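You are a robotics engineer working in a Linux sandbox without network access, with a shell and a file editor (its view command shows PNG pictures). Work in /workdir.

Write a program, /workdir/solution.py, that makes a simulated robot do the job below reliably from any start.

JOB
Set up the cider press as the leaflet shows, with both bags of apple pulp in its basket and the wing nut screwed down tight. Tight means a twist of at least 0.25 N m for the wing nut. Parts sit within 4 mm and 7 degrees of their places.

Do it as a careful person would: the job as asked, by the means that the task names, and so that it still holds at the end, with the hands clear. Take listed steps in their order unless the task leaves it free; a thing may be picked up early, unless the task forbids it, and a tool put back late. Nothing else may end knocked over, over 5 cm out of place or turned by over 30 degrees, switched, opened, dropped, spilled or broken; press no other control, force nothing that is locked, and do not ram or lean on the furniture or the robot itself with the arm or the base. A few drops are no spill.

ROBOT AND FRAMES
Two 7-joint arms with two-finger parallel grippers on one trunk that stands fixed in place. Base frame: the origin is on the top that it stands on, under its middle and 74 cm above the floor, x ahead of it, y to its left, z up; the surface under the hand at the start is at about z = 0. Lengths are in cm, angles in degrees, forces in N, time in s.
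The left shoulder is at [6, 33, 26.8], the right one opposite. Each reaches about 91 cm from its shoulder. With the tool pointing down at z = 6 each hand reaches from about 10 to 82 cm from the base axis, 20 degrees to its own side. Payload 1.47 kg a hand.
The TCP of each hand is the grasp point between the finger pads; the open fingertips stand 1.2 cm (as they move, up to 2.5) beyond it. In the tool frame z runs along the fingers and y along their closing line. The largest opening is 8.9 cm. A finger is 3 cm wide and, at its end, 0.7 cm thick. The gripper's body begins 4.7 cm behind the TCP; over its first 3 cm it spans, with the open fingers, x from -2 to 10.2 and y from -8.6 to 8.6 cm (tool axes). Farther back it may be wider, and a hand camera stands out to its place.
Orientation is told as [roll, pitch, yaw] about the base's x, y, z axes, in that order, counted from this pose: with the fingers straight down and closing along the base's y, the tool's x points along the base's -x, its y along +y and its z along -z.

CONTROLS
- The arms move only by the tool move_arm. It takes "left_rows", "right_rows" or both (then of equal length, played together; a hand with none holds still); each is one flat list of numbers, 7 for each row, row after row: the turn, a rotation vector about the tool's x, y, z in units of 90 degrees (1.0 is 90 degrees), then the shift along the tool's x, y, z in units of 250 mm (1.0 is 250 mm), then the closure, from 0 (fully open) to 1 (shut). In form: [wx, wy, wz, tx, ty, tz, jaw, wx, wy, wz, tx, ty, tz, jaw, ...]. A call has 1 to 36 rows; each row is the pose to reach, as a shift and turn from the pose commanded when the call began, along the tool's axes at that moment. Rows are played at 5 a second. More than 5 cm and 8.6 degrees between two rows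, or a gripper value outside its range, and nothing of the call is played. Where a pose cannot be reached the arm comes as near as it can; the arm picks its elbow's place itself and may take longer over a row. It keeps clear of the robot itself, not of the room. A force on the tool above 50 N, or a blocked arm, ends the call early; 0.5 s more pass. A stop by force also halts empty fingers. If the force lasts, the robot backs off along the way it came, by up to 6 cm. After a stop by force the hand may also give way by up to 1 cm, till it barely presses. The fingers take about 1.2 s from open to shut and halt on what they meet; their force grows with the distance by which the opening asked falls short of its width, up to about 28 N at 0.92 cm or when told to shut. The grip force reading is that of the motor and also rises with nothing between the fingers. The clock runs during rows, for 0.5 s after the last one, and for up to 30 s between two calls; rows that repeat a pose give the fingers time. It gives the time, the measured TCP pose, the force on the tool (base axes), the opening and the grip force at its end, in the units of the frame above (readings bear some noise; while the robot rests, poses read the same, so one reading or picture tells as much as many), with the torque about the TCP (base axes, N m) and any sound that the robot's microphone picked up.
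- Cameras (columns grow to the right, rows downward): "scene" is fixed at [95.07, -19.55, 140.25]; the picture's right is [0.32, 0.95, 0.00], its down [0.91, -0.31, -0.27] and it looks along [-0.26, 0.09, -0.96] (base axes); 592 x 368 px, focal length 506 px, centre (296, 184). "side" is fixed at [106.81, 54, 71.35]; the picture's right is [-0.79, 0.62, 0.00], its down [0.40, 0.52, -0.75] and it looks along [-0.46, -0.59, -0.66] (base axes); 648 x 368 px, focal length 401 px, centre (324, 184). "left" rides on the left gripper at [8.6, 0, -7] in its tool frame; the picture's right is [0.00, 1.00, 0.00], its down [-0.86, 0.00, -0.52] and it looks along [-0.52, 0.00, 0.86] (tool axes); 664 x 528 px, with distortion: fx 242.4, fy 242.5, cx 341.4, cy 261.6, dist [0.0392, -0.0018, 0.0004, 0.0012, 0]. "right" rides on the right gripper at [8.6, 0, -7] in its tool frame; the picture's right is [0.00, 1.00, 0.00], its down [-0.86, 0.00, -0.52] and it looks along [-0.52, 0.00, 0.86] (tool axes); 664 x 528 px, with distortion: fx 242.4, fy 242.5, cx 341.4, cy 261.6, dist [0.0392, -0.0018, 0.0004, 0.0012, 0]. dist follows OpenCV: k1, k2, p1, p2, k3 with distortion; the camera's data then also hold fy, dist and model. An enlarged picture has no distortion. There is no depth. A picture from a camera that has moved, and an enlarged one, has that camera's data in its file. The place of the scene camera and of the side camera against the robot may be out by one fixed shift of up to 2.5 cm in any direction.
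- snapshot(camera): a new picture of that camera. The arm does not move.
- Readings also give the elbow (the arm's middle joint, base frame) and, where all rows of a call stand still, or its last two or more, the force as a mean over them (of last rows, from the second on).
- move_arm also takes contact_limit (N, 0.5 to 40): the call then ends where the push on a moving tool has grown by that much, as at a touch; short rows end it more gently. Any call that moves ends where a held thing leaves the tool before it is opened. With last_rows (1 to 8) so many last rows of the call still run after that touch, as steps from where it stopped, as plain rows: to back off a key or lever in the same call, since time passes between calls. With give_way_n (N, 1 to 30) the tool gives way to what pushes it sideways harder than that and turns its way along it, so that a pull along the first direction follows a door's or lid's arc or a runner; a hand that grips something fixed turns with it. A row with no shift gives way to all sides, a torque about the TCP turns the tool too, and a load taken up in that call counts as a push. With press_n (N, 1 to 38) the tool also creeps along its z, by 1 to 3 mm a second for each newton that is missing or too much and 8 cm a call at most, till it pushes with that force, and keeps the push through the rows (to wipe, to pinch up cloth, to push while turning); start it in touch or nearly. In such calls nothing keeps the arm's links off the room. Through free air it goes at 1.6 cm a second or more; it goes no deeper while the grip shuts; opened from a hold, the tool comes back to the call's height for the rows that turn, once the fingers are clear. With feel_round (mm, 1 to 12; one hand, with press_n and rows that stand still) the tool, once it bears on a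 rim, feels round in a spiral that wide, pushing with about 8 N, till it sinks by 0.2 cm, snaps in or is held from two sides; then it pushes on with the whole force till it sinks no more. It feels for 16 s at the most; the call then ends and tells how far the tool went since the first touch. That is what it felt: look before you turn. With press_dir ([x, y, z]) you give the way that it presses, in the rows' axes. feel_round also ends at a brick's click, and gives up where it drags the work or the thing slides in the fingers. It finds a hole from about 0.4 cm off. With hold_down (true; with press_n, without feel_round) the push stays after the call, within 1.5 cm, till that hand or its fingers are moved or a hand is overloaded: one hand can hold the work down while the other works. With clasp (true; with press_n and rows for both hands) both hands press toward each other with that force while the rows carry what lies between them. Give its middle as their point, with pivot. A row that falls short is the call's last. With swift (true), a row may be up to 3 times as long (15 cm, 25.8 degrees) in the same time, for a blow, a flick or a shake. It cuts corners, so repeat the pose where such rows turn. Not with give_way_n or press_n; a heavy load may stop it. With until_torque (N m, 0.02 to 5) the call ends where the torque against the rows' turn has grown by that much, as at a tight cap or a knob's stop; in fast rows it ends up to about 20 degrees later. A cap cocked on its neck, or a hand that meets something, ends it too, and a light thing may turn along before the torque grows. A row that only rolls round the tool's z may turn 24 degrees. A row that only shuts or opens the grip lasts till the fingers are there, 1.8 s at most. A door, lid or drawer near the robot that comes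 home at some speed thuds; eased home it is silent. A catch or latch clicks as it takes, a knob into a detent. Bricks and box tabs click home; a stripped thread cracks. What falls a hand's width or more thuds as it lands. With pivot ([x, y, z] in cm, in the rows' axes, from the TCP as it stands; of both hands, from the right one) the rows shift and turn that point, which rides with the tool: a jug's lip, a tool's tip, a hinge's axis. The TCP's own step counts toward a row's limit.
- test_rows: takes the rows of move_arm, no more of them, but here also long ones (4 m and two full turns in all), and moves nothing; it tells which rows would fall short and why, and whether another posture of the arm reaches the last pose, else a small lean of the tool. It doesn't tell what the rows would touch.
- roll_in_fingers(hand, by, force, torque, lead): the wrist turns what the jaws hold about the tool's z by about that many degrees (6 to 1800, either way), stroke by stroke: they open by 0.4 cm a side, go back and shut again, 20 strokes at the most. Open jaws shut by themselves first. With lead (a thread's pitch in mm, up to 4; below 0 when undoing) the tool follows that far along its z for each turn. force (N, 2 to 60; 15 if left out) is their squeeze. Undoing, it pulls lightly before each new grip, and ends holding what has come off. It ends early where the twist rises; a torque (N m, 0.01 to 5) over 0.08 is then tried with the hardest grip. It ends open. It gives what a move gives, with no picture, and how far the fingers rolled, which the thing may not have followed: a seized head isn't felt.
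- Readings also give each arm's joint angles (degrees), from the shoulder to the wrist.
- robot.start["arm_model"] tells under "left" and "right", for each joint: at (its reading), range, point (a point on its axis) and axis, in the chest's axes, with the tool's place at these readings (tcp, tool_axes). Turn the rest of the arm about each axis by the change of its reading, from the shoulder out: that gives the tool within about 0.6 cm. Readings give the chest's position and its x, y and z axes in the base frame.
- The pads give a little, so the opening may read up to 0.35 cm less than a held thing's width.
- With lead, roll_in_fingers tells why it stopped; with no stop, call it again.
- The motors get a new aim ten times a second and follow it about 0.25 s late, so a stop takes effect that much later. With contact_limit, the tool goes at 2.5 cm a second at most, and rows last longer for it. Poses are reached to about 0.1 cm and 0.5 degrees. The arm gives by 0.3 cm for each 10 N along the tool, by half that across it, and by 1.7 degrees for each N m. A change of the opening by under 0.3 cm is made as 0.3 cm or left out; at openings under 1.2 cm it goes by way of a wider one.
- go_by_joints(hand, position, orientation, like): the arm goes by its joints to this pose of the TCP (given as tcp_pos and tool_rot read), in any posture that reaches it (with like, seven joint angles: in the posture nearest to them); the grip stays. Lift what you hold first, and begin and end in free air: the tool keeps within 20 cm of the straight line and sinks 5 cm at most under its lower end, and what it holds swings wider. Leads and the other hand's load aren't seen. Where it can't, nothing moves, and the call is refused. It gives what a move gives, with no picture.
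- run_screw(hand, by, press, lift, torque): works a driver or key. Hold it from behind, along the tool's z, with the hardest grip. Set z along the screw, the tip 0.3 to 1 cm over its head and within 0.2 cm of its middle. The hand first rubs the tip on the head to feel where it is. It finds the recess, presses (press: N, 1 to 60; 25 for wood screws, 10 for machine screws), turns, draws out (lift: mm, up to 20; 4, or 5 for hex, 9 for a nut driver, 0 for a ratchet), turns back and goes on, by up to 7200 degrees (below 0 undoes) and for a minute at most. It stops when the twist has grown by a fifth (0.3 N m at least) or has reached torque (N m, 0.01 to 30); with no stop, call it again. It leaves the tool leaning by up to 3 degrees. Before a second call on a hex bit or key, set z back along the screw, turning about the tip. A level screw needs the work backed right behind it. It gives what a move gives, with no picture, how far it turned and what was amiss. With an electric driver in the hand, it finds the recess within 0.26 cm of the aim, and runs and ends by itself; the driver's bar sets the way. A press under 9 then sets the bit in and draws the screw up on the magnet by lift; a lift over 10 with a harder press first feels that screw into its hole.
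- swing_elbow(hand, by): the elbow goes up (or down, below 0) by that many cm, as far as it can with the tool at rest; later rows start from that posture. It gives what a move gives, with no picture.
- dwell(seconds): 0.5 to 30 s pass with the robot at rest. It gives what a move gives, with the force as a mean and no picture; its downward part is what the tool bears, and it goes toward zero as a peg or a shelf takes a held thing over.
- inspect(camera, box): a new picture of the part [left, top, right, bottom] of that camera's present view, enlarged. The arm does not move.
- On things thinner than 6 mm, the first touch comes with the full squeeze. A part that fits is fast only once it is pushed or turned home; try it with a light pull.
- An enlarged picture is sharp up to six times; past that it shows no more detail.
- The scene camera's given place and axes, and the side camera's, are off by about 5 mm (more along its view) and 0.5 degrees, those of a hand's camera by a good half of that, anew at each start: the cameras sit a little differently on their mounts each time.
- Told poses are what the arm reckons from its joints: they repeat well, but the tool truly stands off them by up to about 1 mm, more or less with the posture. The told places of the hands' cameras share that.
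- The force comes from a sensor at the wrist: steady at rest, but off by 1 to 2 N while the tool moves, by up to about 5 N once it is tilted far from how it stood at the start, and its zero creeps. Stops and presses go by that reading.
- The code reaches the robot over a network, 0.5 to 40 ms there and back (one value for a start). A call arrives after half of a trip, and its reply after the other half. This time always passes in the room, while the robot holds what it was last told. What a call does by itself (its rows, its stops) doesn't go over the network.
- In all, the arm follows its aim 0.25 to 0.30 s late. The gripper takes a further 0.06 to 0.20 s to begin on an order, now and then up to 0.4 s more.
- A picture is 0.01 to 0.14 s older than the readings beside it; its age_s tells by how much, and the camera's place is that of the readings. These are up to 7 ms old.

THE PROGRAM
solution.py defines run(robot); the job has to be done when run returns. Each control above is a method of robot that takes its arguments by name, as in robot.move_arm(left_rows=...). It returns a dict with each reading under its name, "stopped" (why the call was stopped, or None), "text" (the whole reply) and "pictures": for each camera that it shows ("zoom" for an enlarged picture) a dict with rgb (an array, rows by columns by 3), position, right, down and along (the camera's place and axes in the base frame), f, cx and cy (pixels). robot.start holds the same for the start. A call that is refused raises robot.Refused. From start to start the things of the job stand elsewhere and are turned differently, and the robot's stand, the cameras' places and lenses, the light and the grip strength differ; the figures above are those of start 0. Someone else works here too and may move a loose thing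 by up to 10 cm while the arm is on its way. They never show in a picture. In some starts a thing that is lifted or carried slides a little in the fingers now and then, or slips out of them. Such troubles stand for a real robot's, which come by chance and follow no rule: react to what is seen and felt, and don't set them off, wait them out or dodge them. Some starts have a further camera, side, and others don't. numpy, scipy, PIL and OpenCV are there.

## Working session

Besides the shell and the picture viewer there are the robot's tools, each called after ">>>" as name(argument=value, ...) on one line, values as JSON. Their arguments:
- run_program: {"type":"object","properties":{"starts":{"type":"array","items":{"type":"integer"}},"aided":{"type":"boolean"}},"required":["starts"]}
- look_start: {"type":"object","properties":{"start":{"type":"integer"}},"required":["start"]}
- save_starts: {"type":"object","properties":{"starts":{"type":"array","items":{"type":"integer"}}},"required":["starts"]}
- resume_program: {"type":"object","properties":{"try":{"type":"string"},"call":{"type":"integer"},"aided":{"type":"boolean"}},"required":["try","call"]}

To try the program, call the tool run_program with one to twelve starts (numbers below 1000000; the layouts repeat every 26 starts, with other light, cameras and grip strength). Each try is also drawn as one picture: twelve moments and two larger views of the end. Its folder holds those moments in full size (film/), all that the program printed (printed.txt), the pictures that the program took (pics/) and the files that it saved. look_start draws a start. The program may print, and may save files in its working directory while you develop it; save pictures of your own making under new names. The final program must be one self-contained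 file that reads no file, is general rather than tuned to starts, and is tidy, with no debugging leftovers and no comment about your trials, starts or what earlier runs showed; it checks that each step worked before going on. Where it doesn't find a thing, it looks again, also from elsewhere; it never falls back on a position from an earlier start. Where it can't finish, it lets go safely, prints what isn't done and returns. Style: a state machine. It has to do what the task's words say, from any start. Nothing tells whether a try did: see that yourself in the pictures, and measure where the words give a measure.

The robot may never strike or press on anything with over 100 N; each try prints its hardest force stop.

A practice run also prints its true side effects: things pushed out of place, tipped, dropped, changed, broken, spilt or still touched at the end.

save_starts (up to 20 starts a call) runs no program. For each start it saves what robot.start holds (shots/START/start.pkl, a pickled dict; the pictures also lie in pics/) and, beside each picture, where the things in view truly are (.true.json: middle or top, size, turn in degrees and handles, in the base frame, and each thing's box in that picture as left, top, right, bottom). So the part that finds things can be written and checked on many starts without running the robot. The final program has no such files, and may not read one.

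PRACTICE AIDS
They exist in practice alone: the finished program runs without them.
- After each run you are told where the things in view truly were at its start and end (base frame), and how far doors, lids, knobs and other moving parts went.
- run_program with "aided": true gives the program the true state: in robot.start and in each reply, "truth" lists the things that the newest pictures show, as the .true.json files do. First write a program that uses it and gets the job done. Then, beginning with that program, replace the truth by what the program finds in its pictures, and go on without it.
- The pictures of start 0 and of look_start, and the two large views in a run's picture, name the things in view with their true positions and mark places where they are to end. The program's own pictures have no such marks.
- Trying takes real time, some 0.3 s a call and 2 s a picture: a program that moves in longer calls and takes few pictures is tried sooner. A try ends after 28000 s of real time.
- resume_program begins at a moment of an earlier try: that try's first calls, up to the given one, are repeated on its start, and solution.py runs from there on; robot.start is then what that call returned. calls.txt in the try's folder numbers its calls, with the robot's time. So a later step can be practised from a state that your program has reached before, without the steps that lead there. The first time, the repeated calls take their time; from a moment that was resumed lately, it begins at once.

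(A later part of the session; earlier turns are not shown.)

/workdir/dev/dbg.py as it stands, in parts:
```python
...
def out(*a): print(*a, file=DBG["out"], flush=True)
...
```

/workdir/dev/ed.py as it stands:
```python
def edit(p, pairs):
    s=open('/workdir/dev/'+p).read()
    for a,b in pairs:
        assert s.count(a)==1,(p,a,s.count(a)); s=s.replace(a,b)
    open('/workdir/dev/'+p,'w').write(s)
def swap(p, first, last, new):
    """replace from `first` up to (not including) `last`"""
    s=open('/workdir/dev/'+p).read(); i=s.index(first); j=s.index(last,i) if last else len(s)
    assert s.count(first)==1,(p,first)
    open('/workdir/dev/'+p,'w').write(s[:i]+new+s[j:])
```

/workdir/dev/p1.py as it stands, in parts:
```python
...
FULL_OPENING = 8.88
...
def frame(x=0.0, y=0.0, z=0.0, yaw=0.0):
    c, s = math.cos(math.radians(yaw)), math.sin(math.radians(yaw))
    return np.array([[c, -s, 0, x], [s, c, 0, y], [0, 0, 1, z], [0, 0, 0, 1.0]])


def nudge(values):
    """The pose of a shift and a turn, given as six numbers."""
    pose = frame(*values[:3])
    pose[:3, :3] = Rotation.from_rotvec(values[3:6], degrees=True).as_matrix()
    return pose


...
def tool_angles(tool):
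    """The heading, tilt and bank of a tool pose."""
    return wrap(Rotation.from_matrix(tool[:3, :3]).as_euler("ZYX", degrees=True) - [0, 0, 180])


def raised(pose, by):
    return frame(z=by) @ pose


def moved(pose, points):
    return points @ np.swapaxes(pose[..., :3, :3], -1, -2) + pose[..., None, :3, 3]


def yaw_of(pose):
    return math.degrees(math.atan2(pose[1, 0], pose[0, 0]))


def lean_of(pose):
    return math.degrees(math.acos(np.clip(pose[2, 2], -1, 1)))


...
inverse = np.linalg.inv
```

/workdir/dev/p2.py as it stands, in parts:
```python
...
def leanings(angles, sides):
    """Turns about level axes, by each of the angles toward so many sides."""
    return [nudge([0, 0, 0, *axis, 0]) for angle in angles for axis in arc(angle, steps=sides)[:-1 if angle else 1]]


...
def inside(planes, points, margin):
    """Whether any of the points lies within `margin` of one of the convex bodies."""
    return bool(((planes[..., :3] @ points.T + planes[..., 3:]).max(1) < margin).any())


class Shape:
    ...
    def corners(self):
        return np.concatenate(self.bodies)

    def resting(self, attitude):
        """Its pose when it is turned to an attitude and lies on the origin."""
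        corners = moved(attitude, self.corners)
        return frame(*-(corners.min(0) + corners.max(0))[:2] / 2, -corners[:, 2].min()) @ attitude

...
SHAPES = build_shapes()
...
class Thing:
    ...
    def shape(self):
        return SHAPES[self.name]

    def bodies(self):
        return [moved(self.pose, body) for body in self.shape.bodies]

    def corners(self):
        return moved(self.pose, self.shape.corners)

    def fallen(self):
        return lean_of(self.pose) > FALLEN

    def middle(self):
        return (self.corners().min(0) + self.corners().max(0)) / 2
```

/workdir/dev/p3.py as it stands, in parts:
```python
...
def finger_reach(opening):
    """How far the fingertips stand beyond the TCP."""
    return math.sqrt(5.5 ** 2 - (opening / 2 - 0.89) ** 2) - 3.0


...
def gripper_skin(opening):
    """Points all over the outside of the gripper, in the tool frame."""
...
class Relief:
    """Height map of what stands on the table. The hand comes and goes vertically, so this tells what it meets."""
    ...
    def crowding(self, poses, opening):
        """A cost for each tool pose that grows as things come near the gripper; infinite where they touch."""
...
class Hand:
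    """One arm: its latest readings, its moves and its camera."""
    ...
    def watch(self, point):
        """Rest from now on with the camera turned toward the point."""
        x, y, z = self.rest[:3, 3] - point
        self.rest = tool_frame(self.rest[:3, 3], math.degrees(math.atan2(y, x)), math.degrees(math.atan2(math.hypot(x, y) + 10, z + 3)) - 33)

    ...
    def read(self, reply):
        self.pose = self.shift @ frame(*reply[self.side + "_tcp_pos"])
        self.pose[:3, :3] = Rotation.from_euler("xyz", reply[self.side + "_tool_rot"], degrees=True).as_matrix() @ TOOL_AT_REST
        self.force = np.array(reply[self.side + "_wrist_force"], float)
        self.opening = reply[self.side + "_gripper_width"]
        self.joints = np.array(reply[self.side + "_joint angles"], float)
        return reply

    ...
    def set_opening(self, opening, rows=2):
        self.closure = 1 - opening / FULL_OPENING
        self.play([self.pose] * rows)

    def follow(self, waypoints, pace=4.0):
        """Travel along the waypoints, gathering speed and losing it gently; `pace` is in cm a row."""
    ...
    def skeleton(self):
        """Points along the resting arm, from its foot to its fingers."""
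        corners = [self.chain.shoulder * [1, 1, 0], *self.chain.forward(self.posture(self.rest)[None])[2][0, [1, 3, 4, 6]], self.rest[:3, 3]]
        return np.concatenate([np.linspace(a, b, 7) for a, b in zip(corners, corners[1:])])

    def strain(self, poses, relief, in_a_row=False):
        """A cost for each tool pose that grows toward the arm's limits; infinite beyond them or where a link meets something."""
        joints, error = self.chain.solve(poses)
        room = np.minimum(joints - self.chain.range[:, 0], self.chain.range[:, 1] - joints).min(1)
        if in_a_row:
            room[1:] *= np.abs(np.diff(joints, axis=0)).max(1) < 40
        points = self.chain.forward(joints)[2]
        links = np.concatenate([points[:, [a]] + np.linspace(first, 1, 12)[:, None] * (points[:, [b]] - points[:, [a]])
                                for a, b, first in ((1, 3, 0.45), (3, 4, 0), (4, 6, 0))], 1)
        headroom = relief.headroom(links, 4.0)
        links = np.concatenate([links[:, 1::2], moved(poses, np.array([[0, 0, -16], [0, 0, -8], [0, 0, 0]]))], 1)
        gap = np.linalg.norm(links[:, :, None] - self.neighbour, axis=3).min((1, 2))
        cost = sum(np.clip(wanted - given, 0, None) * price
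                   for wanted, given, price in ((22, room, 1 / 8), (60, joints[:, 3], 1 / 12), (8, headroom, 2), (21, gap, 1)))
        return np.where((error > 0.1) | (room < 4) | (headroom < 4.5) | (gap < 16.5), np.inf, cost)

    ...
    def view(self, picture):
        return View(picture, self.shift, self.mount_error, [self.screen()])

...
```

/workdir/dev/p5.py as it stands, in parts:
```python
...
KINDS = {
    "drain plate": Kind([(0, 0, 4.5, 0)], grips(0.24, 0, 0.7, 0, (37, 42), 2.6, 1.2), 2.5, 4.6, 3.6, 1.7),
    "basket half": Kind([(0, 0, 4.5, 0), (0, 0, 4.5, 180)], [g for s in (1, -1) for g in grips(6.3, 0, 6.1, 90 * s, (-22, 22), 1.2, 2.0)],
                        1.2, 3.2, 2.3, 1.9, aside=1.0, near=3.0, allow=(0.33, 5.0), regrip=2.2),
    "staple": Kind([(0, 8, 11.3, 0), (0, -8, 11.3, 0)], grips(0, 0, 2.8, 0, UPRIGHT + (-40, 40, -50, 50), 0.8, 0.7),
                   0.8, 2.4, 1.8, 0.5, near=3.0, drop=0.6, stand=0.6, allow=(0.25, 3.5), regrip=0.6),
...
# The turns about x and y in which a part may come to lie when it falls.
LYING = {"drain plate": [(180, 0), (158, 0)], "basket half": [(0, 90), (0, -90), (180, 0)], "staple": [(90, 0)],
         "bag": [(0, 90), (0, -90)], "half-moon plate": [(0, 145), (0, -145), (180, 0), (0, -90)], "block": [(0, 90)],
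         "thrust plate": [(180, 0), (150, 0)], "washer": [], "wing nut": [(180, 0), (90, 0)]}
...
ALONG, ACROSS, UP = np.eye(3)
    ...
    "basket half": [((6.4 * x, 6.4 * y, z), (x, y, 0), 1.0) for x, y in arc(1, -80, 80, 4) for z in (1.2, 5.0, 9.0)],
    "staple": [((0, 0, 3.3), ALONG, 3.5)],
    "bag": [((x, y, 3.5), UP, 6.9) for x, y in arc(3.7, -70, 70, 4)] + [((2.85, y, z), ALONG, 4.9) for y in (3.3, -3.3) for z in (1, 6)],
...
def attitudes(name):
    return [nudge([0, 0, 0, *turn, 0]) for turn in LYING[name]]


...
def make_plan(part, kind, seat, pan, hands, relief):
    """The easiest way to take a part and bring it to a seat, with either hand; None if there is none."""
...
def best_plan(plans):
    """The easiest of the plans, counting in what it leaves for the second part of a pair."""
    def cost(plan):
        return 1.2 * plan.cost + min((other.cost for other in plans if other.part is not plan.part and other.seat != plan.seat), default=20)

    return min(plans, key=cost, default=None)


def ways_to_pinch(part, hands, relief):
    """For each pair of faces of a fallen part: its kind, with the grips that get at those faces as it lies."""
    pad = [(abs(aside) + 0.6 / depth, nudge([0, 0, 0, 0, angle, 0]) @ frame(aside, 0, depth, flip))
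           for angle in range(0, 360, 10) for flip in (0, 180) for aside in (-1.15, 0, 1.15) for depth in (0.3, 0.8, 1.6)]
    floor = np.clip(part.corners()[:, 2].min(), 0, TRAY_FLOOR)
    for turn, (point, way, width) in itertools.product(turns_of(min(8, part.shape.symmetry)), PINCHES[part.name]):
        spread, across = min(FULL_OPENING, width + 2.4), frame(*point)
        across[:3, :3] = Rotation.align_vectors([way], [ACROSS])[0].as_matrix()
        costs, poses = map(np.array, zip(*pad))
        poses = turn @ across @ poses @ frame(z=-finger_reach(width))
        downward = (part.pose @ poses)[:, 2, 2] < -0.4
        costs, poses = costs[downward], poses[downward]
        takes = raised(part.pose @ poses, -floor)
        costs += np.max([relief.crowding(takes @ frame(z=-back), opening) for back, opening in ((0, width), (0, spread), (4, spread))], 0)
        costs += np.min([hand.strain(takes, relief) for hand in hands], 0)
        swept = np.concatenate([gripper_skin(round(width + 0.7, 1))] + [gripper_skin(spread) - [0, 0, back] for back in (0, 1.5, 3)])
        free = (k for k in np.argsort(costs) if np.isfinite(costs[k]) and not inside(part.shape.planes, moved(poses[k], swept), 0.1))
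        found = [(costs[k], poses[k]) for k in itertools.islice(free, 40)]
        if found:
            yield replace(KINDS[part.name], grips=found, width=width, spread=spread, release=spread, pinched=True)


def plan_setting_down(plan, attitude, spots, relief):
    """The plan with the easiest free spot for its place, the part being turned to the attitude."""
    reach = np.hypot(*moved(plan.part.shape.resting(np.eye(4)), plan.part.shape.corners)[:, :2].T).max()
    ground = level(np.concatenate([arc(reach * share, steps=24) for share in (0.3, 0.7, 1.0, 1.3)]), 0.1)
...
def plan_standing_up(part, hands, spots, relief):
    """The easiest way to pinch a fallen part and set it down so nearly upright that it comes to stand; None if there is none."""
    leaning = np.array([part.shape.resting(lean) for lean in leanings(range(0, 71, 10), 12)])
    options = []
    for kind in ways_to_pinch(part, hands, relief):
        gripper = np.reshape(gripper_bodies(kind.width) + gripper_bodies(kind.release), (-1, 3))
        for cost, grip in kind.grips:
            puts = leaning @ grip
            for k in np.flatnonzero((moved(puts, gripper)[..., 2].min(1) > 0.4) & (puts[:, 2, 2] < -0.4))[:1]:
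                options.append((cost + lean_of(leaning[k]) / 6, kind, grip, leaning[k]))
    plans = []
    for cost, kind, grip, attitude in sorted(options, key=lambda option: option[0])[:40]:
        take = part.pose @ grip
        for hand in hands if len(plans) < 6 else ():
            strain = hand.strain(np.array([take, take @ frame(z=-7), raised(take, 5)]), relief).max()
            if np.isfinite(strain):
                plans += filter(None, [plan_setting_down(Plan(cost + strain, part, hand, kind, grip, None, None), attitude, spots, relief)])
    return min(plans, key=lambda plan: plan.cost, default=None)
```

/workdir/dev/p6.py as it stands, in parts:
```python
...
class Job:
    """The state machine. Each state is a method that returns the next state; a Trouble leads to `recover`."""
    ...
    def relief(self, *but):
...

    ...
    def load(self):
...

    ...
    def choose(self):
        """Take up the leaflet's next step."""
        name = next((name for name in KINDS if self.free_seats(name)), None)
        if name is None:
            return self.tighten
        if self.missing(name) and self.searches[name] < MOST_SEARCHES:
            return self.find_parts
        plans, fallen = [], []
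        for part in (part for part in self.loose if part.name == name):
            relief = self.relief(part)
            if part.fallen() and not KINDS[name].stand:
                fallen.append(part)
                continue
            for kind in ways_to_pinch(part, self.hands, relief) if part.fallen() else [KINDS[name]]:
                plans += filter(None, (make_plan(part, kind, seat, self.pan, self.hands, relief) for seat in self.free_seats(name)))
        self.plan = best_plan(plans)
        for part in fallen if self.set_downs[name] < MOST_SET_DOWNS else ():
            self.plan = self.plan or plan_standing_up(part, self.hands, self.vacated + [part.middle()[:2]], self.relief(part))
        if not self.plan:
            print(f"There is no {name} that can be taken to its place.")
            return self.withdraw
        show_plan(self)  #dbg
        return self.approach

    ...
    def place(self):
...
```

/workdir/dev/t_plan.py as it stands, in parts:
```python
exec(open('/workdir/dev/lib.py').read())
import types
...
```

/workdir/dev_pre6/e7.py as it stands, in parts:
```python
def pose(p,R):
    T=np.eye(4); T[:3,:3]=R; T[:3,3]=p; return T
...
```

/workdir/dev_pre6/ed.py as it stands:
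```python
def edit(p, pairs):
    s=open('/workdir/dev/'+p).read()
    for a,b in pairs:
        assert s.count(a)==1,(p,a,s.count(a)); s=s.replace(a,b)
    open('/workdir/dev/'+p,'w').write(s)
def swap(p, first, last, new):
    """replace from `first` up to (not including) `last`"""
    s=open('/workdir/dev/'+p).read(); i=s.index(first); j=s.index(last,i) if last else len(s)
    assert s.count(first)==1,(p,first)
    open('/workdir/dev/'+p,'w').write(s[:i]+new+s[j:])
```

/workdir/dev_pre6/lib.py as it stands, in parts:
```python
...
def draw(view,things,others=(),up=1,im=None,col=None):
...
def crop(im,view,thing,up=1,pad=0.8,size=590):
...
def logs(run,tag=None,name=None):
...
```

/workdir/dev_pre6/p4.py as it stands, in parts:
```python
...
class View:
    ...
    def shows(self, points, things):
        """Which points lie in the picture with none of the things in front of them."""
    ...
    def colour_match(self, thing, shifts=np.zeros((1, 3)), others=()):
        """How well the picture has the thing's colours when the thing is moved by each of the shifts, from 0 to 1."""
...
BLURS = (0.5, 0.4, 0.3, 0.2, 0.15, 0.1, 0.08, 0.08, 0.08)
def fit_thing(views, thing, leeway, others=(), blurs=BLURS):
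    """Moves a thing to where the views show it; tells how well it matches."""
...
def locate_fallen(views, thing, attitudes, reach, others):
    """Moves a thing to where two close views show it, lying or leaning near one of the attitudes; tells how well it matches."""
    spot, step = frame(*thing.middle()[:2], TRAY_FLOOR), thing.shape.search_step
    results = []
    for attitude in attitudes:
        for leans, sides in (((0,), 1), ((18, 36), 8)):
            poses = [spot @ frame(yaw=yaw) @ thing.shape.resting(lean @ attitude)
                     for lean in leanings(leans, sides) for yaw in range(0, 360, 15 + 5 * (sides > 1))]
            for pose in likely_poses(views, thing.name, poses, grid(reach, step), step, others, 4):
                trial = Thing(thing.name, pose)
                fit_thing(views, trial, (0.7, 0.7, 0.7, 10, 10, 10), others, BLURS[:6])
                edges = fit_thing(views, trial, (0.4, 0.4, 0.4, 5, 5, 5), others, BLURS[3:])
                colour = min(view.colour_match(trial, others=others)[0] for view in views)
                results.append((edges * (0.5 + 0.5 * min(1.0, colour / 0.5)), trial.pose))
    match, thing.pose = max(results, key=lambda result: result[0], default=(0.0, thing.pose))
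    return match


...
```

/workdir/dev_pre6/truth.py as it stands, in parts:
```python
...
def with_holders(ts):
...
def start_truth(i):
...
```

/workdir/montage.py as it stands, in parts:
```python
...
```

```bash
cd /workdir && cat > /tmp/e.py <<'EOF'
exec(open('dev/ed.py').read())
edit('p5.py',[('"staple": [(90, 0)],','"staple": [(90, 0), (180, 0)],'),
('''    """The easiest way to pinch a fallen part and set it down so nearly upright that it comes to stand; None if there is none."""
    leaning = np.array([part.shape.resting(lean) for lean in leanings(range(0, 71, 10), 12)])
''','''    """The easiest way to pinch a fallen part and set it down so nearly upright that it comes to stand; None if there is none.

    A staple, which cannot stand, is laid on its side instead.
    """
    goal, leans = attitudes("staple")[0] if part.name == "staple" else np.eye(4), leanings(range(0, 71, 10), 12)
    leaning = np.array([part.shape.resting(lean @ goal) for lean in leans])
'''),
("options.append((cost + lean_of(leaning[k]) / 6,","options.append((cost + lean_of(leans[k]) / 6,")])
EOF
python /tmp/e.py; cat > dev/t_fall.py <<'EOF'
exec(open('/workdir/dev/lib.py').read())
import types
i=int(sys.argv[1]); s,ts=start_truth(i); ts=with_holders(ts); robot=types.SimpleNamespace(start=s); hands=[Hand(robot,"left"),Hand(robot,"right")]
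pan=[t for t in ts if t.name=="pan"][0]
for h in hands: h.watch(pan.pose[:3,3]+[0,0,18])
hands[0].neighbour=hands[1].skeleton(); hands[1].neighbour=hands[0].skeleton()
rng=np.random.default_rng(int(sys.argv[2]))
for name in sys.argv[3:]:
  name=[n for n in KINDS if n.startswith(name)][0]
  before=list(KINDS)[:list(KINDS).index(name)]
  spots=[t.middle()[:2] for t in ts if t.name in before and t.name not in("staple","washer")]
  world=[t for t in ts if t.name not in before]+[Thing(n,pan.pose@frame(*st)) for n in before for st in KINDS[n].seats]
  orig=[t for t in world if t.name==name][0]; world.remove(orig); R=Relief([b for t in world for b in t.bodies()])
  for att in LYING[name]:
    for k in range(3):
        xy=orig.middle()[:2]+([-3.5,0] if name=="staple" else 0)
        part=Thing(name,frame(*xy,0.4,rng.uniform(0,360))@SHAPES[name].resting(nudge([0,0,0,*att,0]))); t0=time.time()
        kinds=list(ways_to_pinch(part,hands,R)); p=None
        if name=="staple":
            p=best_plan([q for kd in kinds for st in KINDS[name].seats for q in [make_plan(part,kd,st,pan,hands,R)] if q])
        if p is None: p=plan_standing_up(part,hands,spots+[xy],R)
        print(name,att,"kinds",[(kd.width,len(kd.grips)) for kd in kinds][:9],"%.0fs"%(time.time()-t0),p and ("%.1f"%p.cost,p.hand.side,p.kind.width,bool(p.seat),tool_angles(part.pose@p.grip).round(),tool_angles((pan.pose if p.seat else np.eye(4))@p.place@p.grip).round(),"lean %.0f"%lean_of(p.place)),flush=True)
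EOF
python dev/t_fall.py 0 1 staple half 2>&1 | sed 's/array//g' | cut -c1-220
```

```text
staple (90, 0) kinds [] 1s None
p5:99: UserWarning: Gimbal lock detected. Setting third angle to zero since it is not possible to uniquely determine all angles.
staple (90, 0) kinds [(3.5, 2), (3.5, 2)] 2s ('8.1', 'right', 3.5, False, ([72.,  0., -0.]), ([90., 10.,  0.]), 'lean 80')
staple (90, 0) kinds [] 1s None
staple (180, 0) kinds [] 1s None
staple (180, 0) kinds [(3.5, 21), (3.5, 21)] 5s ('18.1', 'right', 3.5, False, ([22., 20.,  0.]), ([-90.,   0.,   0.]), 'lean 160')
staple (180, 0) kinds [] 1s None
half-moon plate (0, 145) kinds [(1.2, 40), (1.2, 36), (1.2, 40), (1.2, 40)] 5s ('7.2', 'left', 1.2, False, ([-169.,   11.,  -57.]), ([141.,  -5.,  60.]), 'lean 30')
half-moon plate (0, 145) kinds [(1.2, 40), (1.2, 40), (1.2, 40), (1.2, 40)] 5s ('6.5', 'left', 1.2, False, ([ 49.,   6., -55.]), ([-17., -10.,  62.]), 'lean 30')
half-moon plate (0, 145) kinds [(1.2, 12), (1.2, 11), (1.2, 20), (1.2, 34)] 4s ('9.2', 'left', 1.2, False, ([-38.,  22.,  62.]), ([167., -10., -62.]), 'lean 30')
half-moon plate (0, -145) kinds [(1.2, 16)] 4s ('11.5', 'left', 1.2, False, ([ 65.,  22., -62.]), ([159.,   5.,  60.]), 'lean 30')
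half-moon plate (0, -145) kinds [(1.2, 40)] 4s ('7.5', 'left', 1.2, False, ([-162.,   11.,   57.]), ([-21.,  -5., -60.]), 'lean 30')
half-moon plate (0, -145) kinds [(1.2, 8)] 4s ('9.5', 'left', 1.2, False, ([138.,  22.,  62.]), ([-43., -10., -62.]), 'lean 30')
half-moon plate (180, 0) kinds [(5.4, 40), (5.4, 40)] 3s None
half-moon plate (180, 0) kinds [(5.4, 40), (5.4, 40)] 2s None
half-moon plate (180, 0) kinds [(5.4, 40), (5.4, 40)] 2s None
half-moon plate (0, -90) kinds [(1.2, 40), (1.2, 10), (1.2, 10)] 3s ('7.2', 'left', 1.2, False, ([ 73., -40.,   0.]), ([-21.,  -5., -60.]), 'lean 30')
half-moon plate (0, -90) kinds [(1.2, 40), (1.2, 10), (1.2, 10)] 3s ('7.3', 'left', 1.2, False, ([-42., -20.,   0.]), ([ 21.,   5., -60.]), 'lean 30')
half-moon plate (0, -90) kinds [(1.2, 40), (1.2, 10), (1.2, 10)] 3s ('7.3', 'left', 1.2, False, ([ 55., -40.,   0.]), ([-21.,  -5., -60.]), 'lean 30')
```

```bash
cd /workdir && cat > /tmp/e.py <<'EOF'
exec(open('dev/ed.py').read())
edit('p3.py',[("(headroom < 4.5) | (gap < 16.5), np.inf, cost)","(headroom < 4.5) | (gap < 16.5) | (poses[:, 2, 2] > -0.35), np.inf, cost)")])
edit('p5.py',[('"staple": [((0, 0, 3.3), ALONG, 3.5)],','"staple": [((0, 0.2, 3.3), ALONG, 3.5), ((0, 0, 3.0), ACROSS, 0.8)],'),
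("min(FULL_OPENING, width + 2.4)","min(FULL_OPENING, width + 1.8)"),
('''    pad = [(abs(aside) + 0.6 / depth, nudge([0, 0, 0, 0, angle, 0]) @ frame(aside, 0, depth, flip))
           for angle in range(0, 360, 10) for flip in (0, 180) for aside in (-1.15, 0, 1.15) for depth in (0.3, 0.8, 1.6)]
''','''    ways_in = [nudge([0, 0, 0, 0, angle, 0]) @ frame(yaw=flip) for angle in range(0, 360, 10) for flip in (0, 180)]
    pad = [(abs(aside) + 0.6 / depth, frame(aside, 0, depth)) for aside in (-1.15, 0, 1.15) for depth in (0.3, 0.8, 1.6)]
''')])
swap('p5.py','        costs, poses = map(np.array, zip(*pad))','        if found:','''        swept = np.concatenate([gripper_skin(round(width + 0.7, 1))] + [gripper_skin(spread) - [0, 0, back] for back in (0, 1.5, 3)])
        found = []
        for way_in in (turn @ across @ way_in for way_in in ways_in if (part.pose @ turn @ across @ way_in)[2, 2] < -0.4):
            costs, poses = map(np.array, zip(*pad))
            poses = way_in @ poses @ frame(z=-finger_reach(width))
            takes = raised(part.pose @ poses, -floor)
            costs += np.max([relief.crowding(takes @ frame(z=-back), opening) for back, opening in ((0, width), (0, spread), (4, spread))], 0)
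            free = (k for k in np.argsort(costs) if np.isfinite(costs[k]) and not inside(part.shape.planes, moved(poses[k], swept), 0.1))
            found += [(costs[k], poses[k]) for k in itertools.islice(free, 1)]
''')
edit('p5.py',[("def ways_to_pinch(part, hands, relief):","def ways_to_pinch(part, relief):"),("for kind in ways_to_pinch(part, hands, relief):","for kind in ways_to_pinch(part, relief):"),
("key=lambda option: option[0])[:40]:","key=lambda option: option[0])[:80]:")])
edit('p6.py',[("ways_to_pinch(part, self.hands, relief)","ways_to_pinch(part, relief)")])
edit('t_fall.py',[("ways_to_pinch(part,hands,R)","ways_to_pinch(part,R)")])
EOF
python /tmp/e.py; python dev/t_fall.py 0 1 staple half 2>&1 | sed 's/array//g' | cut -c1-200 | grep -v "145) kinds.*'lean"
```

```text
staple (90, 0) kinds [] 1s None
staple (90, 0) kinds [(3.5, 4)] 1s ('8.1', 'right', 3.5, False, ([72.,  0., -0.]), ([90.,  9.,  5.]), 'lean 81')
staple (90, 0) kinds [] 1s None
staple (180, 0) kinds [(0.8, 8), (0.8, 8)] 3s ('16.4', 'right', 0.8, False, ([-18., -10.,   0.]), ([ 20.,  17., -32.]), 'lean 139')
staple (180, 0) kinds [(3.5, 10), (3.5, 14)] 4s ('18.1', 'right', 3.5, False, ([22., 20.,  0.]), ([-90.,   0.,   0.]), 'lean 160')
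staple (180, 0) kinds [(0.8, 8), (0.8, 8)] 4s ('19.4', 'right', 0.8, False, ([-28., -10.,   0.]), ([160.,  17.,  32.]), 'lean 139')
half-moon plate (180, 0) kinds [(5.4, 23), (5.4, 20)] 3s ('13.7', 'left', 5.4, False, ([-151.,  -60.,    0.]), ([90., 60., -0.]), 'lean 60')
half-moon plate (180, 0) kinds [(5.4, 20), (5.4, 22)] 2s ('17.7', 'left', 5.4, False, ([-166.,   50.,    0.]), ([-90., -60.,   0.]), 'lean 70')
half-moon plate (180, 0) kinds [(5.4, 22), (5.4, 20)] 2s ('17.7', 'left', 5.4, False, ([-161.,   50.,    0.]), ([-90., -60.,   0.]), 'lean 70')
half-moon plate (0, -90) kinds [(1.2, 26), (1.2, 6), (1.2, 6)] 3s ('6.8', 'left', 1.2, False, ([73.,  0.,  0.]), ([ -3., -14., -63.]), 'lean 30')
half-moon plate (0, -90) kinds [(1.2, 26), (1.2, 6), (1.2, 6)] 3s ('6.8', 'left', 1.2, False, ([-42.,   0.,   0.]), ([ -3., -14., -63.]), 'lean 30')
half-moon plate (0, -90) kinds [(1.2, 26), (1.2, 6), (1.2, 6)] 4s ('6.8', 'left', 1.2, False, ([55.,  0.,  0.]), ([ -3., -14., -63.]), 'lean 30')
```

```bash
cd /workdir && sed -i 's/\[-3.5,0\]/[-5.5,0]/' dev/t_fall.py && python dev/t_fall.py 0 2 staple 2>&1 | sed 's/array//g' | cut -c1-200; cat > /tmp/a.py <<'EOF'
exec(open('/workdir/dev/lib.py').read())
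ims=[]
for run in ("040_start107","040_start108"):
    for e in logs(run,("examine",),"staple"):
        near=e["true"] is not None and np.linalg.norm(e["true"].middle()[:2]-Thing("staple",e["before"]).middle()[:2])<6 and e["true"].tilt>20
        if e["match"]>0.55 and not near: 
            V=e["view"]; print(run,"false %.2f"%e["match"],e["after"][:3,3]); ims.append(crop(draw(V,[e["thing"]],e["others"],1),V,e["thing"],1,2,250))
        if near:
            t=Thing("staple",e["before"]); t0=time.time(); m=locate_fallen(e["views"],t,[np.eye(4)]+attitudes("staple"),4,e["others"])
            print(run,"near %.2f"%m,t.middle()-e["true"].middle(),lean_of(t.pose),e["true"].tilt,"%.0fs"%(time.time()-t0)); V=e["view"]; ims.append(crop(draw(V,[t],e["others"],1),V,t,1,2,250))
ims=(ims*10)[:10]; cv2.imwrite('v/st1.png',np.concatenate([np.concatenate(ims[:5],1),np.concatenate(ims[5:],1)])[...,::-1])
EOF
python /tmp/a.py
```

```text
staple (90, 0) kinds [(3.5, 20)] 2s ('10.3', 'right', 3.5, True, ([ 4., 30.,  0.]), ([ 91., -60.,   0.]), 'lean 0')
staple (90, 0) kinds [(3.5, 9)] 1s ('19.2', 'right', 3.5, True, ([17., 30.,  0.]), ([ 91., -60.,   0.]), 'lean 0')
staple (90, 0) kinds [(3.5, 21)] 2s ('6.7', 'right', 3.5, True, ([ 23., -50.,   0.]), ([-89.,  40.,   0.]), 'lean 0')
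staple (180, 0) kinds [(3.5, 6), (0.8, 21), (3.5, 9), (0.8, 21)] 7s ('13.6', 'right', 0.8, False, ([ 33., -30.,   0.]), ([ 30.,   0., -30.]), 'lean 139')
staple (180, 0) kinds [(3.5, 9), (0.8, 21), (3.5, 6), (0.8, 21)] 7s ('9.8', 'right', 3.5, False, ([126.,  10.,   0.]), ([-60., -50.,   0.]), 'lean 120')
staple (180, 0) kinds [(3.5, 21), (0.8, 21), (3.5, 21), (0.8, 21)] 10s ('12.9', 'right', 3.5, False, ([ -8., -20.,   0.]), ([-0., 10.,  0.]), 'lean 150')
040_start107 false 0.69 [40.65 -3.49  0.69]
040_start107 near 0.62 [-0.05 -0.06 -0.08] 179.6209680288878 180 12s
040_start107 near 0.68 [-0.05 -0.08 -0.22] 179.75140259849206 180 12s
040_start107 near 0.66 [-0.07 -0.08 -0.07] 179.4974075997625 180 12s
040_start107 near 0.68 [-0.03 -0.06 -0.08] 179.58094781992008 180 12s
040_start107 near 0.72 [-0.05 -0.05  0.04] 179.70934432292796 180 12s
040_start107 false 0.88 [40.85 -0.22  0.79]
040_start107 near 0.71 [-0.04 -0.06 -0.1 ] 179.8506551088002 180 12s
040_start107 near 0.69 [-0.04 -0.11  0.09] 179.75904701055813 180 13s
040_start107 false 0.60 [40.06 -5.2   0.8 ]
040_start108 false 0.62 [51.57 10.41  0.74]
040_start108 false 0.70 [53.8   9.62  0.79]
040_start108 false 0.59 [57.84 10.61  0.8 ]
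040_start108 false 0.87 [51.5  22.73  1.18]
040_start108 false 0.70 [56.15  9.79  1.26]
040_start108 false 0.85 [49.56 22.02  0.79]
040_start108 false 0.57 [51.62 10.41  0.81]
040_start108 false 0.57 [57.74 10.41  0.75]
040_start108 false 0.76 [56.04 10.05  1.25]
040_start108 false 0.80 [48.32 20.67  0.84]
```

View /workdir/v/st1.png

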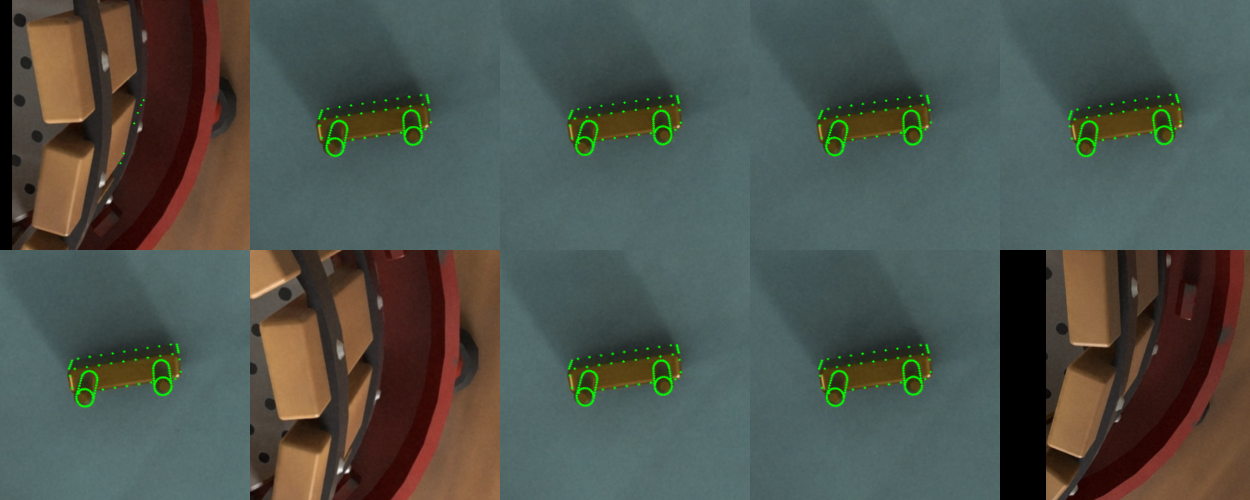

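```bash
cd /workdir && cat > /tmp/e.py <<'EOF'
exec(open('dev/ed.py').read())
edit('p4.py',[("""                results.append((edges * (0.5 + 0.5 * min(1.0, colour / 0.5)), trial.pose))
""","""                shown = np.mean([view.shows(trial.corners(), others) for view in views])
                results.append((edges * (0.5 + 0.5 * min(1.0, colour / 0.5)) * min(1.0, shown / 0.6), trial.pose))
""")])
edit('p5.py',[("lean_of(leans[k]) / 6","lean_of(leans[k]) / 4")])
EOF
python /tmp/e.py; cat > dev/xs.py <<'EOF'

# ---- dev only: drop parts on purpose
SAB={}
def sabotage(job):
    plan,hand=job.plan,job.plan.hand; name=plan.part.name
    if not SAB:
        k=int(abs(job.robot.start["left_tcp_pos"][0])*100)%3
        SAB.update([{"staple":[(0,20,0,1.5),(1,25,1,0)],"half-moon plate":[(0,-50,4,0)],"washer":[(1,10,0,3.5)],0:0},
                    {"staple":[(0,-25,1,0),(0,10,0,2)],"half-moon plate":[(0,55,3,0)],"wing nut":[(0,50,2,0)],0:0},
                    {"staple":[(1,-25,0,2),(0,30,2,1)],"half-moon plate":[(0,-55,5,0)],"thrust plate":[(0,50,2,0)],0:0}][k]); out("SAB",k)
    if not SAB.get(name) or not plan.seat or plan.part.fallen() or job.sabotaged==len(job.seated): return
    axis,angle,up,side=SAB[name].pop(); job.sabotaged=len(job.seated)
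    v=np.zeros(6); v[3+axis]=angle; c=frame(*job.load().middle(),yaw_of(plan.part.pose))
    if name=="half-moon plate": v=v[[0,1,2,4,3,5]]
    goal=c@nudge(v)@inverse(c)@hand.pose
    goal=frame(*(plan.part.pose[:2,1]*side),up)@goal
    low=min(moved(goal,gripper_skin(3.0))[:,2].min(),moved(goal@job.held,plan.part.shape.corners)[:,2].min())
    goal=raised(goal,max(0,4.5-low)); hand.follow([raised(hand.pose,goal[2,3]-hand.pose[2,3]),goal],2)
    hand.set_opening(6,3); hand.set_opening(0,1)
    out("   SABOTAGE",name)
Job.sabotaged=-1
EOF
./build.sh dev xs.py
```

```text
2072 ../solution.py
```

>>> run_program(starts=[130,133,134], aided=true)

```text
start 130: the program ran to its end; ended at 1916 s after 813 calls; force stops 1, the hardest at 50 N; side effects: none; picture: runs/041_start130/film.png
truly, at the start (base frame, cm): press pan middle [53.6, -3.4, 11.1], turned 91.0 degrees; drain plate middle [43.9, -22.6, 1.6], turned 85.0 degrees; basket half middle [41.7, -38.2, 5.4], turned 85.0 degrees; lock staple middle [62.5, -43.7, 2.7], turned 85.0 degrees; apple pulp bag middle [44.6, 17.0, 3.9], turned 90.0 degrees; half-moon plate middle [44.1, 33.0, 1.8], turned 90.0 degrees; press block middle [59.7, -26.9, 1.7], turned 85.0 degrees; basket half middle [52.2, -39.0, 5.4], turned 85.0 degrees; lock staple middle [63.1, -36.7, 2.7], turned 85.0 degrees; apple pulp bag middle [54.1, 17.0, 3.9], turned 90.0 degrees; half-moon plate middle [57.2, 31.8, 1.8], turned -79.0 degrees; press block middle [60.1, -20.9, 1.7], turned 85.0 degrees; thrust plate middle [63.8, 14.4, 1.4], turned 8.0 degrees; brass washer middle [64.8, 24.5, 1.4], turned 90.0 degrees; wing nut middle [64.5, 34.5, 2.0], turned 90.0 degrees; press leaflet middle [19.5, 3.8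, 13.3], turned 92.0 degrees
truly, at the end (base frame, cm): press pan middle [53.6, -3.4, 11.1], turned 91.0 degrees; drain plate middle [53.0, -3.4, 5.7], turned 85.0 degrees; basket half middle [49.5, -3.3, 9.5], turned 90.0 degrees; lock staple middle [52.9, 4.7, 13.4], turned 91.0 degrees; apple pulp bag middle [44.6, 17.0, 3.9], turned 90.0 degrees; half-moon plate middle [44.1, 33.0, 1.8], turned 90.0 degrees; press block middle [59.7, -26.9, 1.7], turned 85.0 degrees; basket half middle [56.3, -3.3, 9.5], turned -90.0 degrees; lock staple middle [65.5, -41.6, 2.3], turned -56.0 degrees; apple pulp bag middle [54.1, 17.0, 3.9], turned 90.0 degrees; half-moon plate middle [57.2, 31.8, 1.8], turned -79.0 degrees; press block middle [60.1, -20.9, 1.7], turned 85.0 degrees; thrust plate middle [63.8, 14.4, 1.4], turned 8.0 degrees; brass washer middle [64.8, 24.5, 1.4], turned 90.0 degrees; wing nut middle [64.5, 34.5, 2.0], turned 90.0 degrees
Setback in 'grasp': the staple has slipped out.
A staple is not to be seen.
Setback in 'find_parts': the right arm was stopped: stopped in row 8 (right hand): the force on the tool passed its limit at 50 N (the readings are from after the stop); the commanded pose is now the measured one.
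There is no staple that can be taken to its place.
Not done: 1 x staple not in place; 2 x bag not in place; 2 x half-moon plate not in place; 2 x block not in place; 1 x thrust plate not in place; 1 x washer not in place; 1 x wing nut not in place; wing nut not tight.

start 133: the program ran to its end; ended at 1356 s after 770 calls; force stops 0; side effects: none; picture: runs/041_start133/film.png
truly, at the start (base frame, cm): press pan middle [47.5, -3.8, 11.1], turned 87.0 degrees; drain plate middle [46.5, -23.2, 1.6], turned 91.0 degrees; basket half middle [45.7, -38.9, 5.4], turned 91.0 degrees; lock staple middle [67.0, -42.4, 2.7], turned 91.0 degrees; apple pulp bag middle [28.7, 26.6, 3.5], turned 82.0 degrees; half-moon plate middle [44.1, 33.0, 1.8], turned 90.0 degrees; press block middle [62.6, -26.0, 1.7], turned 91.0 degrees; basket half middle [56.2, -38.8, 5.4], turned 91.0 degrees; lock staple middle [66.9, -35.4, 2.7], turned 91.0 degrees; apple pulp bag middle [54.1, 17.0, 3.9], turned 90.0 degrees; half-moon plate middle [53.1, 33.0, 1.8], turned 90.0 degrees; press block middle [62.5, -20.0, 1.7], turned 91.0 degrees; thrust plate middle [64.8, 15.5, 1.4], turned 90.0 degrees; brass washer middle [64.8, 24.5, 1.4], turned 90.0 degrees; wing nut middle [64.5, 34.5, 2.0], turned 90.0 degrees; press leaflet middle [19.2, -2.4, 13.3], turned 92.0 degrees
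truly, at the end (base frame, cm): press pan middle [47.5, -3.8, 11.1], turned 87.0 degrees; drain plate middle [47.2, -3.7, 5.7], turned 111.0 degrees; basket half middle [43.6, -3.6, 9.5], turned 88.0 degrees; lock staple middle [47.5, 4.2, 13.4], turned 87.0 degrees; apple pulp bag middle [49.9, -3.9, 8.6], turned -93.0 degrees; half-moon plate middle [50.0, -3.9, 13.5], turned -93.0 degrees; press block middle [47.2, -1.2, 16.2], turned 87.0 degrees; basket half middle [50.7, -3.9, 9.5], turned -93.0 degrees; lock staple middle [46.7, -11.7, 13.4], turned 87.0 degrees; apple pulp bag middle [44.2, -3.5, 8.6], turned 87.0 degrees; half-moon plate middle [44.1, -3.6, 13.5], turned 87.0 degrees; press block middle [47.0, -6.1, 16.2], turned 87.0 degrees; thrust plate middle [47.1, -3.7, 18.5], turned 88.0 degrees; brass washer middle [47.1, -3.7, 19.7], turned 102.0 degrees; wing nut middle [47.1, -3.8, 21.5], turned -4.0 degrees
Setback in 'grasp': the staple has slipped out.
Setback in 'place': the staple does not go down to its place.
Setback in 'grasp': the half-moon plate has slipped out.
Setback in 'approach': the block is not where it was.
Setback in 'grasp': the thrust plate has slipped out.
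The press is set up and the wing nut is tight.

start 134: the program ran to its end; ended at 1894 s after 1103 calls; force stops 0; side effects: none; picture: runs/041_start134/film.png
truly, at the start (base frame, cm): press pan middle [54.4, 17.0, 11.1], turned 90.0 degrees; drain plate middle [40.4, -4.4, 1.6], turned 94.0 degrees; basket half middle [40.6, -20.1, 5.4], turned 94.0 degrees; lock staple middle [62.1, -22.3, 2.7], turned 94.0 degrees; apple pulp bag middle [44.6, 34.4, 3.9], turned 126.0 degrees; half-moon plate middle [44.1, 53.0, 1.8], turned 90.0 degrees; press block middle [56.6, -6.2, 1.7], turned 94.0 degrees; basket half middle [51.1, -19.3, 5.4], turned 94.0 degrees; lock staple middle [61.5, -15.3, 2.7], turned 94.0 degrees; apple pulp bag middle [54.1, 37.0, 3.9], turned 90.0 degrees; half-moon plate middle [51.7, 50.0, 1.8], turned -86.0 degrees; press block middle [56.1, -0.2, 1.7], turned 94.0 degrees; thrust plate middle [64.8, 35.5, 1.4], turned 90.0 degrees; brass washer middle [64.8, 44.5, 1.4], turned 90.0 degrees; wing nut middle [64.5, 54.5, 2.0], turned 90.0 degrees; press leaflet middle [18.2, 5.4, 13.3], turned 85.0 degrees
truly, at the end (base frame, cm): press pan middle [54.4, 17.0, 11.1], turned 90.0 degrees; drain plate middle [53.9, 16.9, 5.7], turned 68.0 degrees; basket half middle [50.3, 16.8, 9.5], turned 90.0 degrees; lock staple middle [53.7, 8.8, 13.4], turned 90.0 degrees; apple pulp bag middle [44.6, 34.4, 3.9], turned 126.0 degrees; half-moon plate middle [44.1, 53.0, 1.8], turned 90.0 degrees; press block middle [56.6, -6.2, 1.7], turned 94.0 degrees; basket half middle [57.3, 16.9, 9.5], turned -90.0 degrees; lock staple middle [58.1, -10.0, 0.8], turned -157.0 degrees; apple pulp bag middle [54.1, 37.0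, 3.9], turned 90.0 degrees; half-moon plate middle [51.7, 50.0, 1.8], turned -86.0 degrees; press block middle [56.1, -0.2, 1.7], turned 94.0 degrees; thrust plate middle [64.8, 35.5, 1.4], turned 90.0 degrees; brass washer middle [64.8, 44.5, 1.4], turned 90.0 degrees; wing nut middle [64.5, 54.5, 2.0], turned 90.0 degrees
Setback in 'place': the basket half cannot be made out between the fingers.
Setback in 'verify': the basket half is not in its place.
Setback in 'place': the basket half does not go down to its place.
Setback in 'place': the basket half does not go down to its place.
Setback in 'place': the basket half does not go down to its place.
Setback in 'place': the basket half does not go down to its place.
Setback in 'place': the basket half does not go down to its place.
Setback in 'place': the basket half does not go down to its place.
Setback in 'grasp': the staple has slipped out.
Setback in 'grasp': the staple has slipped out.
There is no staple that can be taken to its place.
Not done: 1 x staple not in place; 2 x bag not in place; 2 x half-moon plate not in place; 2 x block not in place; 1 x thrust plate not in place; 1 x washer not in place; 1 x wing nut not in place; wing nut not tight.
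```

```bash
cd /workdir; grep -v "^ *half \|line up\|^ *press \|spindle" runs/041_start134/dbg.txt | sed 's/  */ /g' | awk '/PLAN basket/{f=1} f' | cut -c1-165 | head -62
```

```text
 PLAN basket half right cost 7.3 at [ 54.48 -19.13 0.68] take [ 94.1 -22. 0. ] put [ 89.7 -22. 0. ] (0, 0, 4.5, 180) w 1.2 side 1.0
[148 s, call 93, cpu 78] approach
 sight basket half m 0.76 | moved 0.09 0.01 -0.07 y 0.2 t 0.3 | err 0.26 0.08 0.21 y 0.3 tilt 0/0
[161 s, call 97, cpu 79] grasp
 sight basket half m 0.76 | moved -0.04 0.02 -0.10 y -0.1 t 0.3 | err 0.22 0.09 0.11 y 0.2 tilt 0/0
 width 1.24
 weight basket half 1.7
[169 s, call 102, cpu 80] carry
 load basket half m 0.59 | moved 0.12 0.09 0.02 y 0.5 t 0.3 | err 0.25 0.18 0.08 y -0.5 tilt 1/0
[175 s, call 107, cpu 81] place
 lower 16.6 [0. 0.] False left 16.61 [ 0. -0.2 -1.7]
 lower 3.0 [0. 0.] False left 3.11 [-0.1 0.2 -1.1]
 load basket half m 0.60 | moved -0.02 -0.02 -0.07 y 0.0 t 0.1 | err 0.31 0.21 0.04 y -0.5 tilt 1/0
 lower -0.5 [0. 0.] True left 0.07 [-0.5 -0.2 -1.4]
[195 s, call 118, cpu 82] verify
 verify basket half m 0.61 | moved 0.05 -0.08 0.00 y -0.5 t 0.0 | err 0.27 0.05 0.00 y -0.0 tilt 0/0 | TRUE -0.06 -0.04 0.00 y -1.0 tilt 0
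[197 s, call 120, cpu 83] choose
 PLAN basket half left cost 8.8 at [ 43.95 -20.04 0.7 ] take [-105.86 -22. -0. ] put [ 89.53 -22. 0. ] (0, 0, 4.5, 0) w 1.2 side -1.0
[197 s, call 120, cpu 83] approach
 sight basket half m 0.69 | moved 0.00 -0.08 -0.01 y 0.3 t 0.4 | err 0.18 0.10 0.29 y-19.6 tilt 0/0
[215 s, call 126, cpu 84] grasp
 sight basket half m 0.69 | moved -0.03 -0.05 -0.06 y 0.0 t 0.7 | err 0.13 0.06 0.23 y-19.6 tilt 0/1
 width 1.27
 weight basket half 1.2
[224 s, call 133, cpu 85] carry
 load basket half m 0.54 | moved -0.01 -0.15 -0.03 y -1.2 t 0.5 | err -0.10 -0.08 0.22 y-19.8 tilt 0/0
[234 s, call 138, cpu 86] place
 lower 16.6 [0. 0.] False left 16.51 [-0.1 -0.3 -2.4]
 lower 3.0 [0. 0.] False left 2.90 [ 0.5 0. -0.7]
 load basket half m 0.31 | moved -0.15 2.91 -1.31 y -0.6 t10.4 | err 0.40 1.22 -1.41 y-17.8 tilt 22/10
 SETBACK place the basket half cannot be made out between the fingers
[243 s, call 143, cpu 87] recover
 sight basket half m 0.69 | moved 0.27 2.19 0.14 y 9.5 t 0.2 | err 0.26 0.11 0.37 y -0.1 tilt 0/0
[281 s, call 162, cpu 89] verify
 verify basket half m 0.17 | moved 0.24 0.00 0.00 y -0.6 t 0.0 | err -15.38 -4.20 4.50 y 6.9 tilt 180/0 | TRUE 16.17 2.09 -4.50 y -8.0 tilt 180
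 verify basket half m 0.17 | moved 0.24 0.00 0.00 y -0.6 t 0.0 | err -15.38 -4.20 4.50 y 6.9 tilt 180/0 | TRUE 16.17 2.09 -4.50 y -8.0 tilt 180
 SETBACK verify the basket half is not in its place
[290 s, call 167, cpu 92] recover
 sight basket half m 0.72 | moved 0.00 -0.01 -0.03 y -0.0 t 0.3 | err 0.26 0.10 0.34 y -0.2 tilt 0/0
[308 s, call 175, cpu 93] verify
 verify drain plate m 0.84 | moved 0.11 0.05 0.00 y 0.0 t 0.0 | err -0.15 0.10 0.00 y 0.0 tilt 0/0 | TRUE 0.10 0.05 0.00 y 0.0 tilt 0
[310 s, call 177, cpu 93] choose
[310 s, call 177, cpu 93] find_parts
 sight basket half m 0.54 | moved 0.26 0.06 -0.07 y -0.3 t 0.2 | err 7.18 0.05 0.33 y179.6 tilt 180/0
 examine basket half m 0.52 | moved 0.03 -0.05 -0.15 y-19.9 t 0.2 | err 7.14 0.10 0.18 y159.7 tilt 180/0
[352 s, call 196, cpu 249] choose
 PLAN basket half left cost 7.0 at [30.6 15.86 0.33] take [-98.37 -22. 0. ] put [-90.31 -22. -0. ] (0, 0, 4.5, 0) w 1.2 side 1.0
[352 s, call 196, cpu 250] approach
 sight basket half m 0.68 | moved 0.11 -0.12 -0.10 y 0.1 t 0.4 | err 7.06 0.17 0.23 y179.8 tilt 180/0
[392 s, call 201, cpu 250] grasp
 sight basket half m 0.68 | moved -0.11 0.11 -0.06 y -0.1 t 0.6 | err 7.17 0.06 0.16 y179.7 tilt 180/1
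 width 1.27
 weight basket half 1.5
[402 s, call 208, cpu 251] carry
 load basket half m 0.58 | moved 0.04 -0.26 -0.15 y 1.9 t 0.2 | err 7.05 0.19 0.06 y-179.5 tilt 180/0
[407 s, call 213, cpu 252] place
 lower 16.6 [0. 0.] False left 16.61 [-0.7 -0.1 -2.1]
 lower 3.0 [0. 0.] False left 3.00 [-0.5 0.1 -2.6]
 load basket half m 0.59 | moved -0.14 0.07 -0.06 y 0.3 t 0.3 | err 7.12 0.13 0.04 y-179.9 tilt 179/0
 lower -0.5 [0. 0.] True left 0.56 [-0.4 0. -2.3]
 load basket half m 0.58 | moved -0.10 0.03 0.08 y 0.4 t 0.7 | err 7.19 0.11 0.03 y180.0 tilt 179/1
 lower -0.5 [0.17 0. ] True left 0.55 [-0.4 -0.1 -1.9]
```

```bash
cd /workdir && cat > dev/t_stave.py <<'EOF'
exec(open('/workdir/dev/lib.py').read())
res=[]
for run in sorted(glob.glob('runs/03[49]_start*')+glob.glob('runs/04[01]_start*')):
    try: L=logs(run[5:],("sight",),"basket")
    except Exception: continue
    for e in L:
        if e["true"] is None or e["true"].tilt>3 or np.linalg.norm(e["true"].pose[:2,3]-e["after"][:2,3])>1: continue
        V=e["view"]; base=frame(*e["after"][:3,3],yaw_of(e["true"].pose)); row=[]
        for y in (0,-20,20):
            t=Thing("basket half",base@frame(yaw=y)); m=fit_thing([V],t,(0.5,0.5,0.3,2,2,4),e["others"],BLURS[2:])
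            pts=moved(t.pose,np.array([p for c,p in t.shape.patches])); 
            row+= [m,V.colour_match(t,others=e["others"])[0]]
        res.append(row+[np.linalg.norm(V.pose[:3,3]-base[:3,3]),e["match"]])
r=np.array(res); d=r[:,0]-np.maximum(r[:,2],r[:,4]); c=r[:,1]-np.maximum(r[:,3],r[:,5])
print(len(r),"edge margin pct",np.percentile(d,[0,2,5,10,50,90]),"colour margin",np.percentile(c,[0,2,5,10,50,90]))
print(r[np.argsort(d)[:6]])
EOF
python dev/t_stave.py; grep -h "cal " runs/041_start134/dbg.txt runs/041_start13[03]/dbg.txt runs/039*/dbg.txt| sed 's/  */ /g' | cut -c1-70 | paste - -
```

```text
119 edge margin pct [0.04 0.04 0.05 0.05 0.08 0.13] colour margin [-0.03 -0.01  0.01  0.02  0.08  0.11]
[[ 0.55  0.38  0.49  0.39  0.51  0.41 17.68  0.49]
 [ 0.75  0.66  0.71  0.62  0.65  0.67 20.58  0.76]
 [ 0.76  0.71  0.72  0.7   0.64  0.65 27.27  0.76]
 [ 0.75  0.53  0.71  0.51  0.65  0.49 20.83  0.76]
 [ 0.78  0.6   0.72  0.57  0.68  0.5  20.12  0.78]
 [ 0.77  0.6   0.72  0.51  0.66  0.51 20.9   0.77]]
 cal pan m 0.84 | err -0.13 -0.16 0.00 y -0.3 tilt 0/0	 cal pan m 0.87 | err -0.17 0.02 0.00 y -0.5 tilt 0/0
 cal pan m 0.86 | err 0.03 -0.14 0.00 y 0.4 tilt 0/0	 cal pan m 0.86 | err 0.08 0.02 0.00 y 0.4 tilt 0/0
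 cal pan m 0.86 | err -0.01 0.20 0.00 y 0.1 tilt 0/0	 cal pan m 0.87 | err 0.04 0.13 0.00 y 0.1 tilt 0/0
 cal pan m 0.80 | err 0.13 0.08 0.00 y 0.5 tilt 0/0	 cal pan m 0.82 | err 0.17 0.01 0.00 y 0.3 tilt 0/0
 cal pan m 0.86 | err 0.13 -0.14 0.00 y 0.2 tilt 0/0	 cal pan m 0.84 | err -0.08 0.04 0.00 y 0.3 tilt 0/0
 cal pan m 0.82 | err 0.17 -0.03 0.00 y -0.0 tilt 0/0	 cal pan m 0.83 | err 0.03 -0.03 0.00 y -0.1 tilt 0/0
 cal pan m 0.80 | err -0.12 -0.12 0.00 y -0.4 tilt 0/0	 cal pan m 0.83 | err -0.03 -0.19 0.00 y -0.6 tilt 0/0
```

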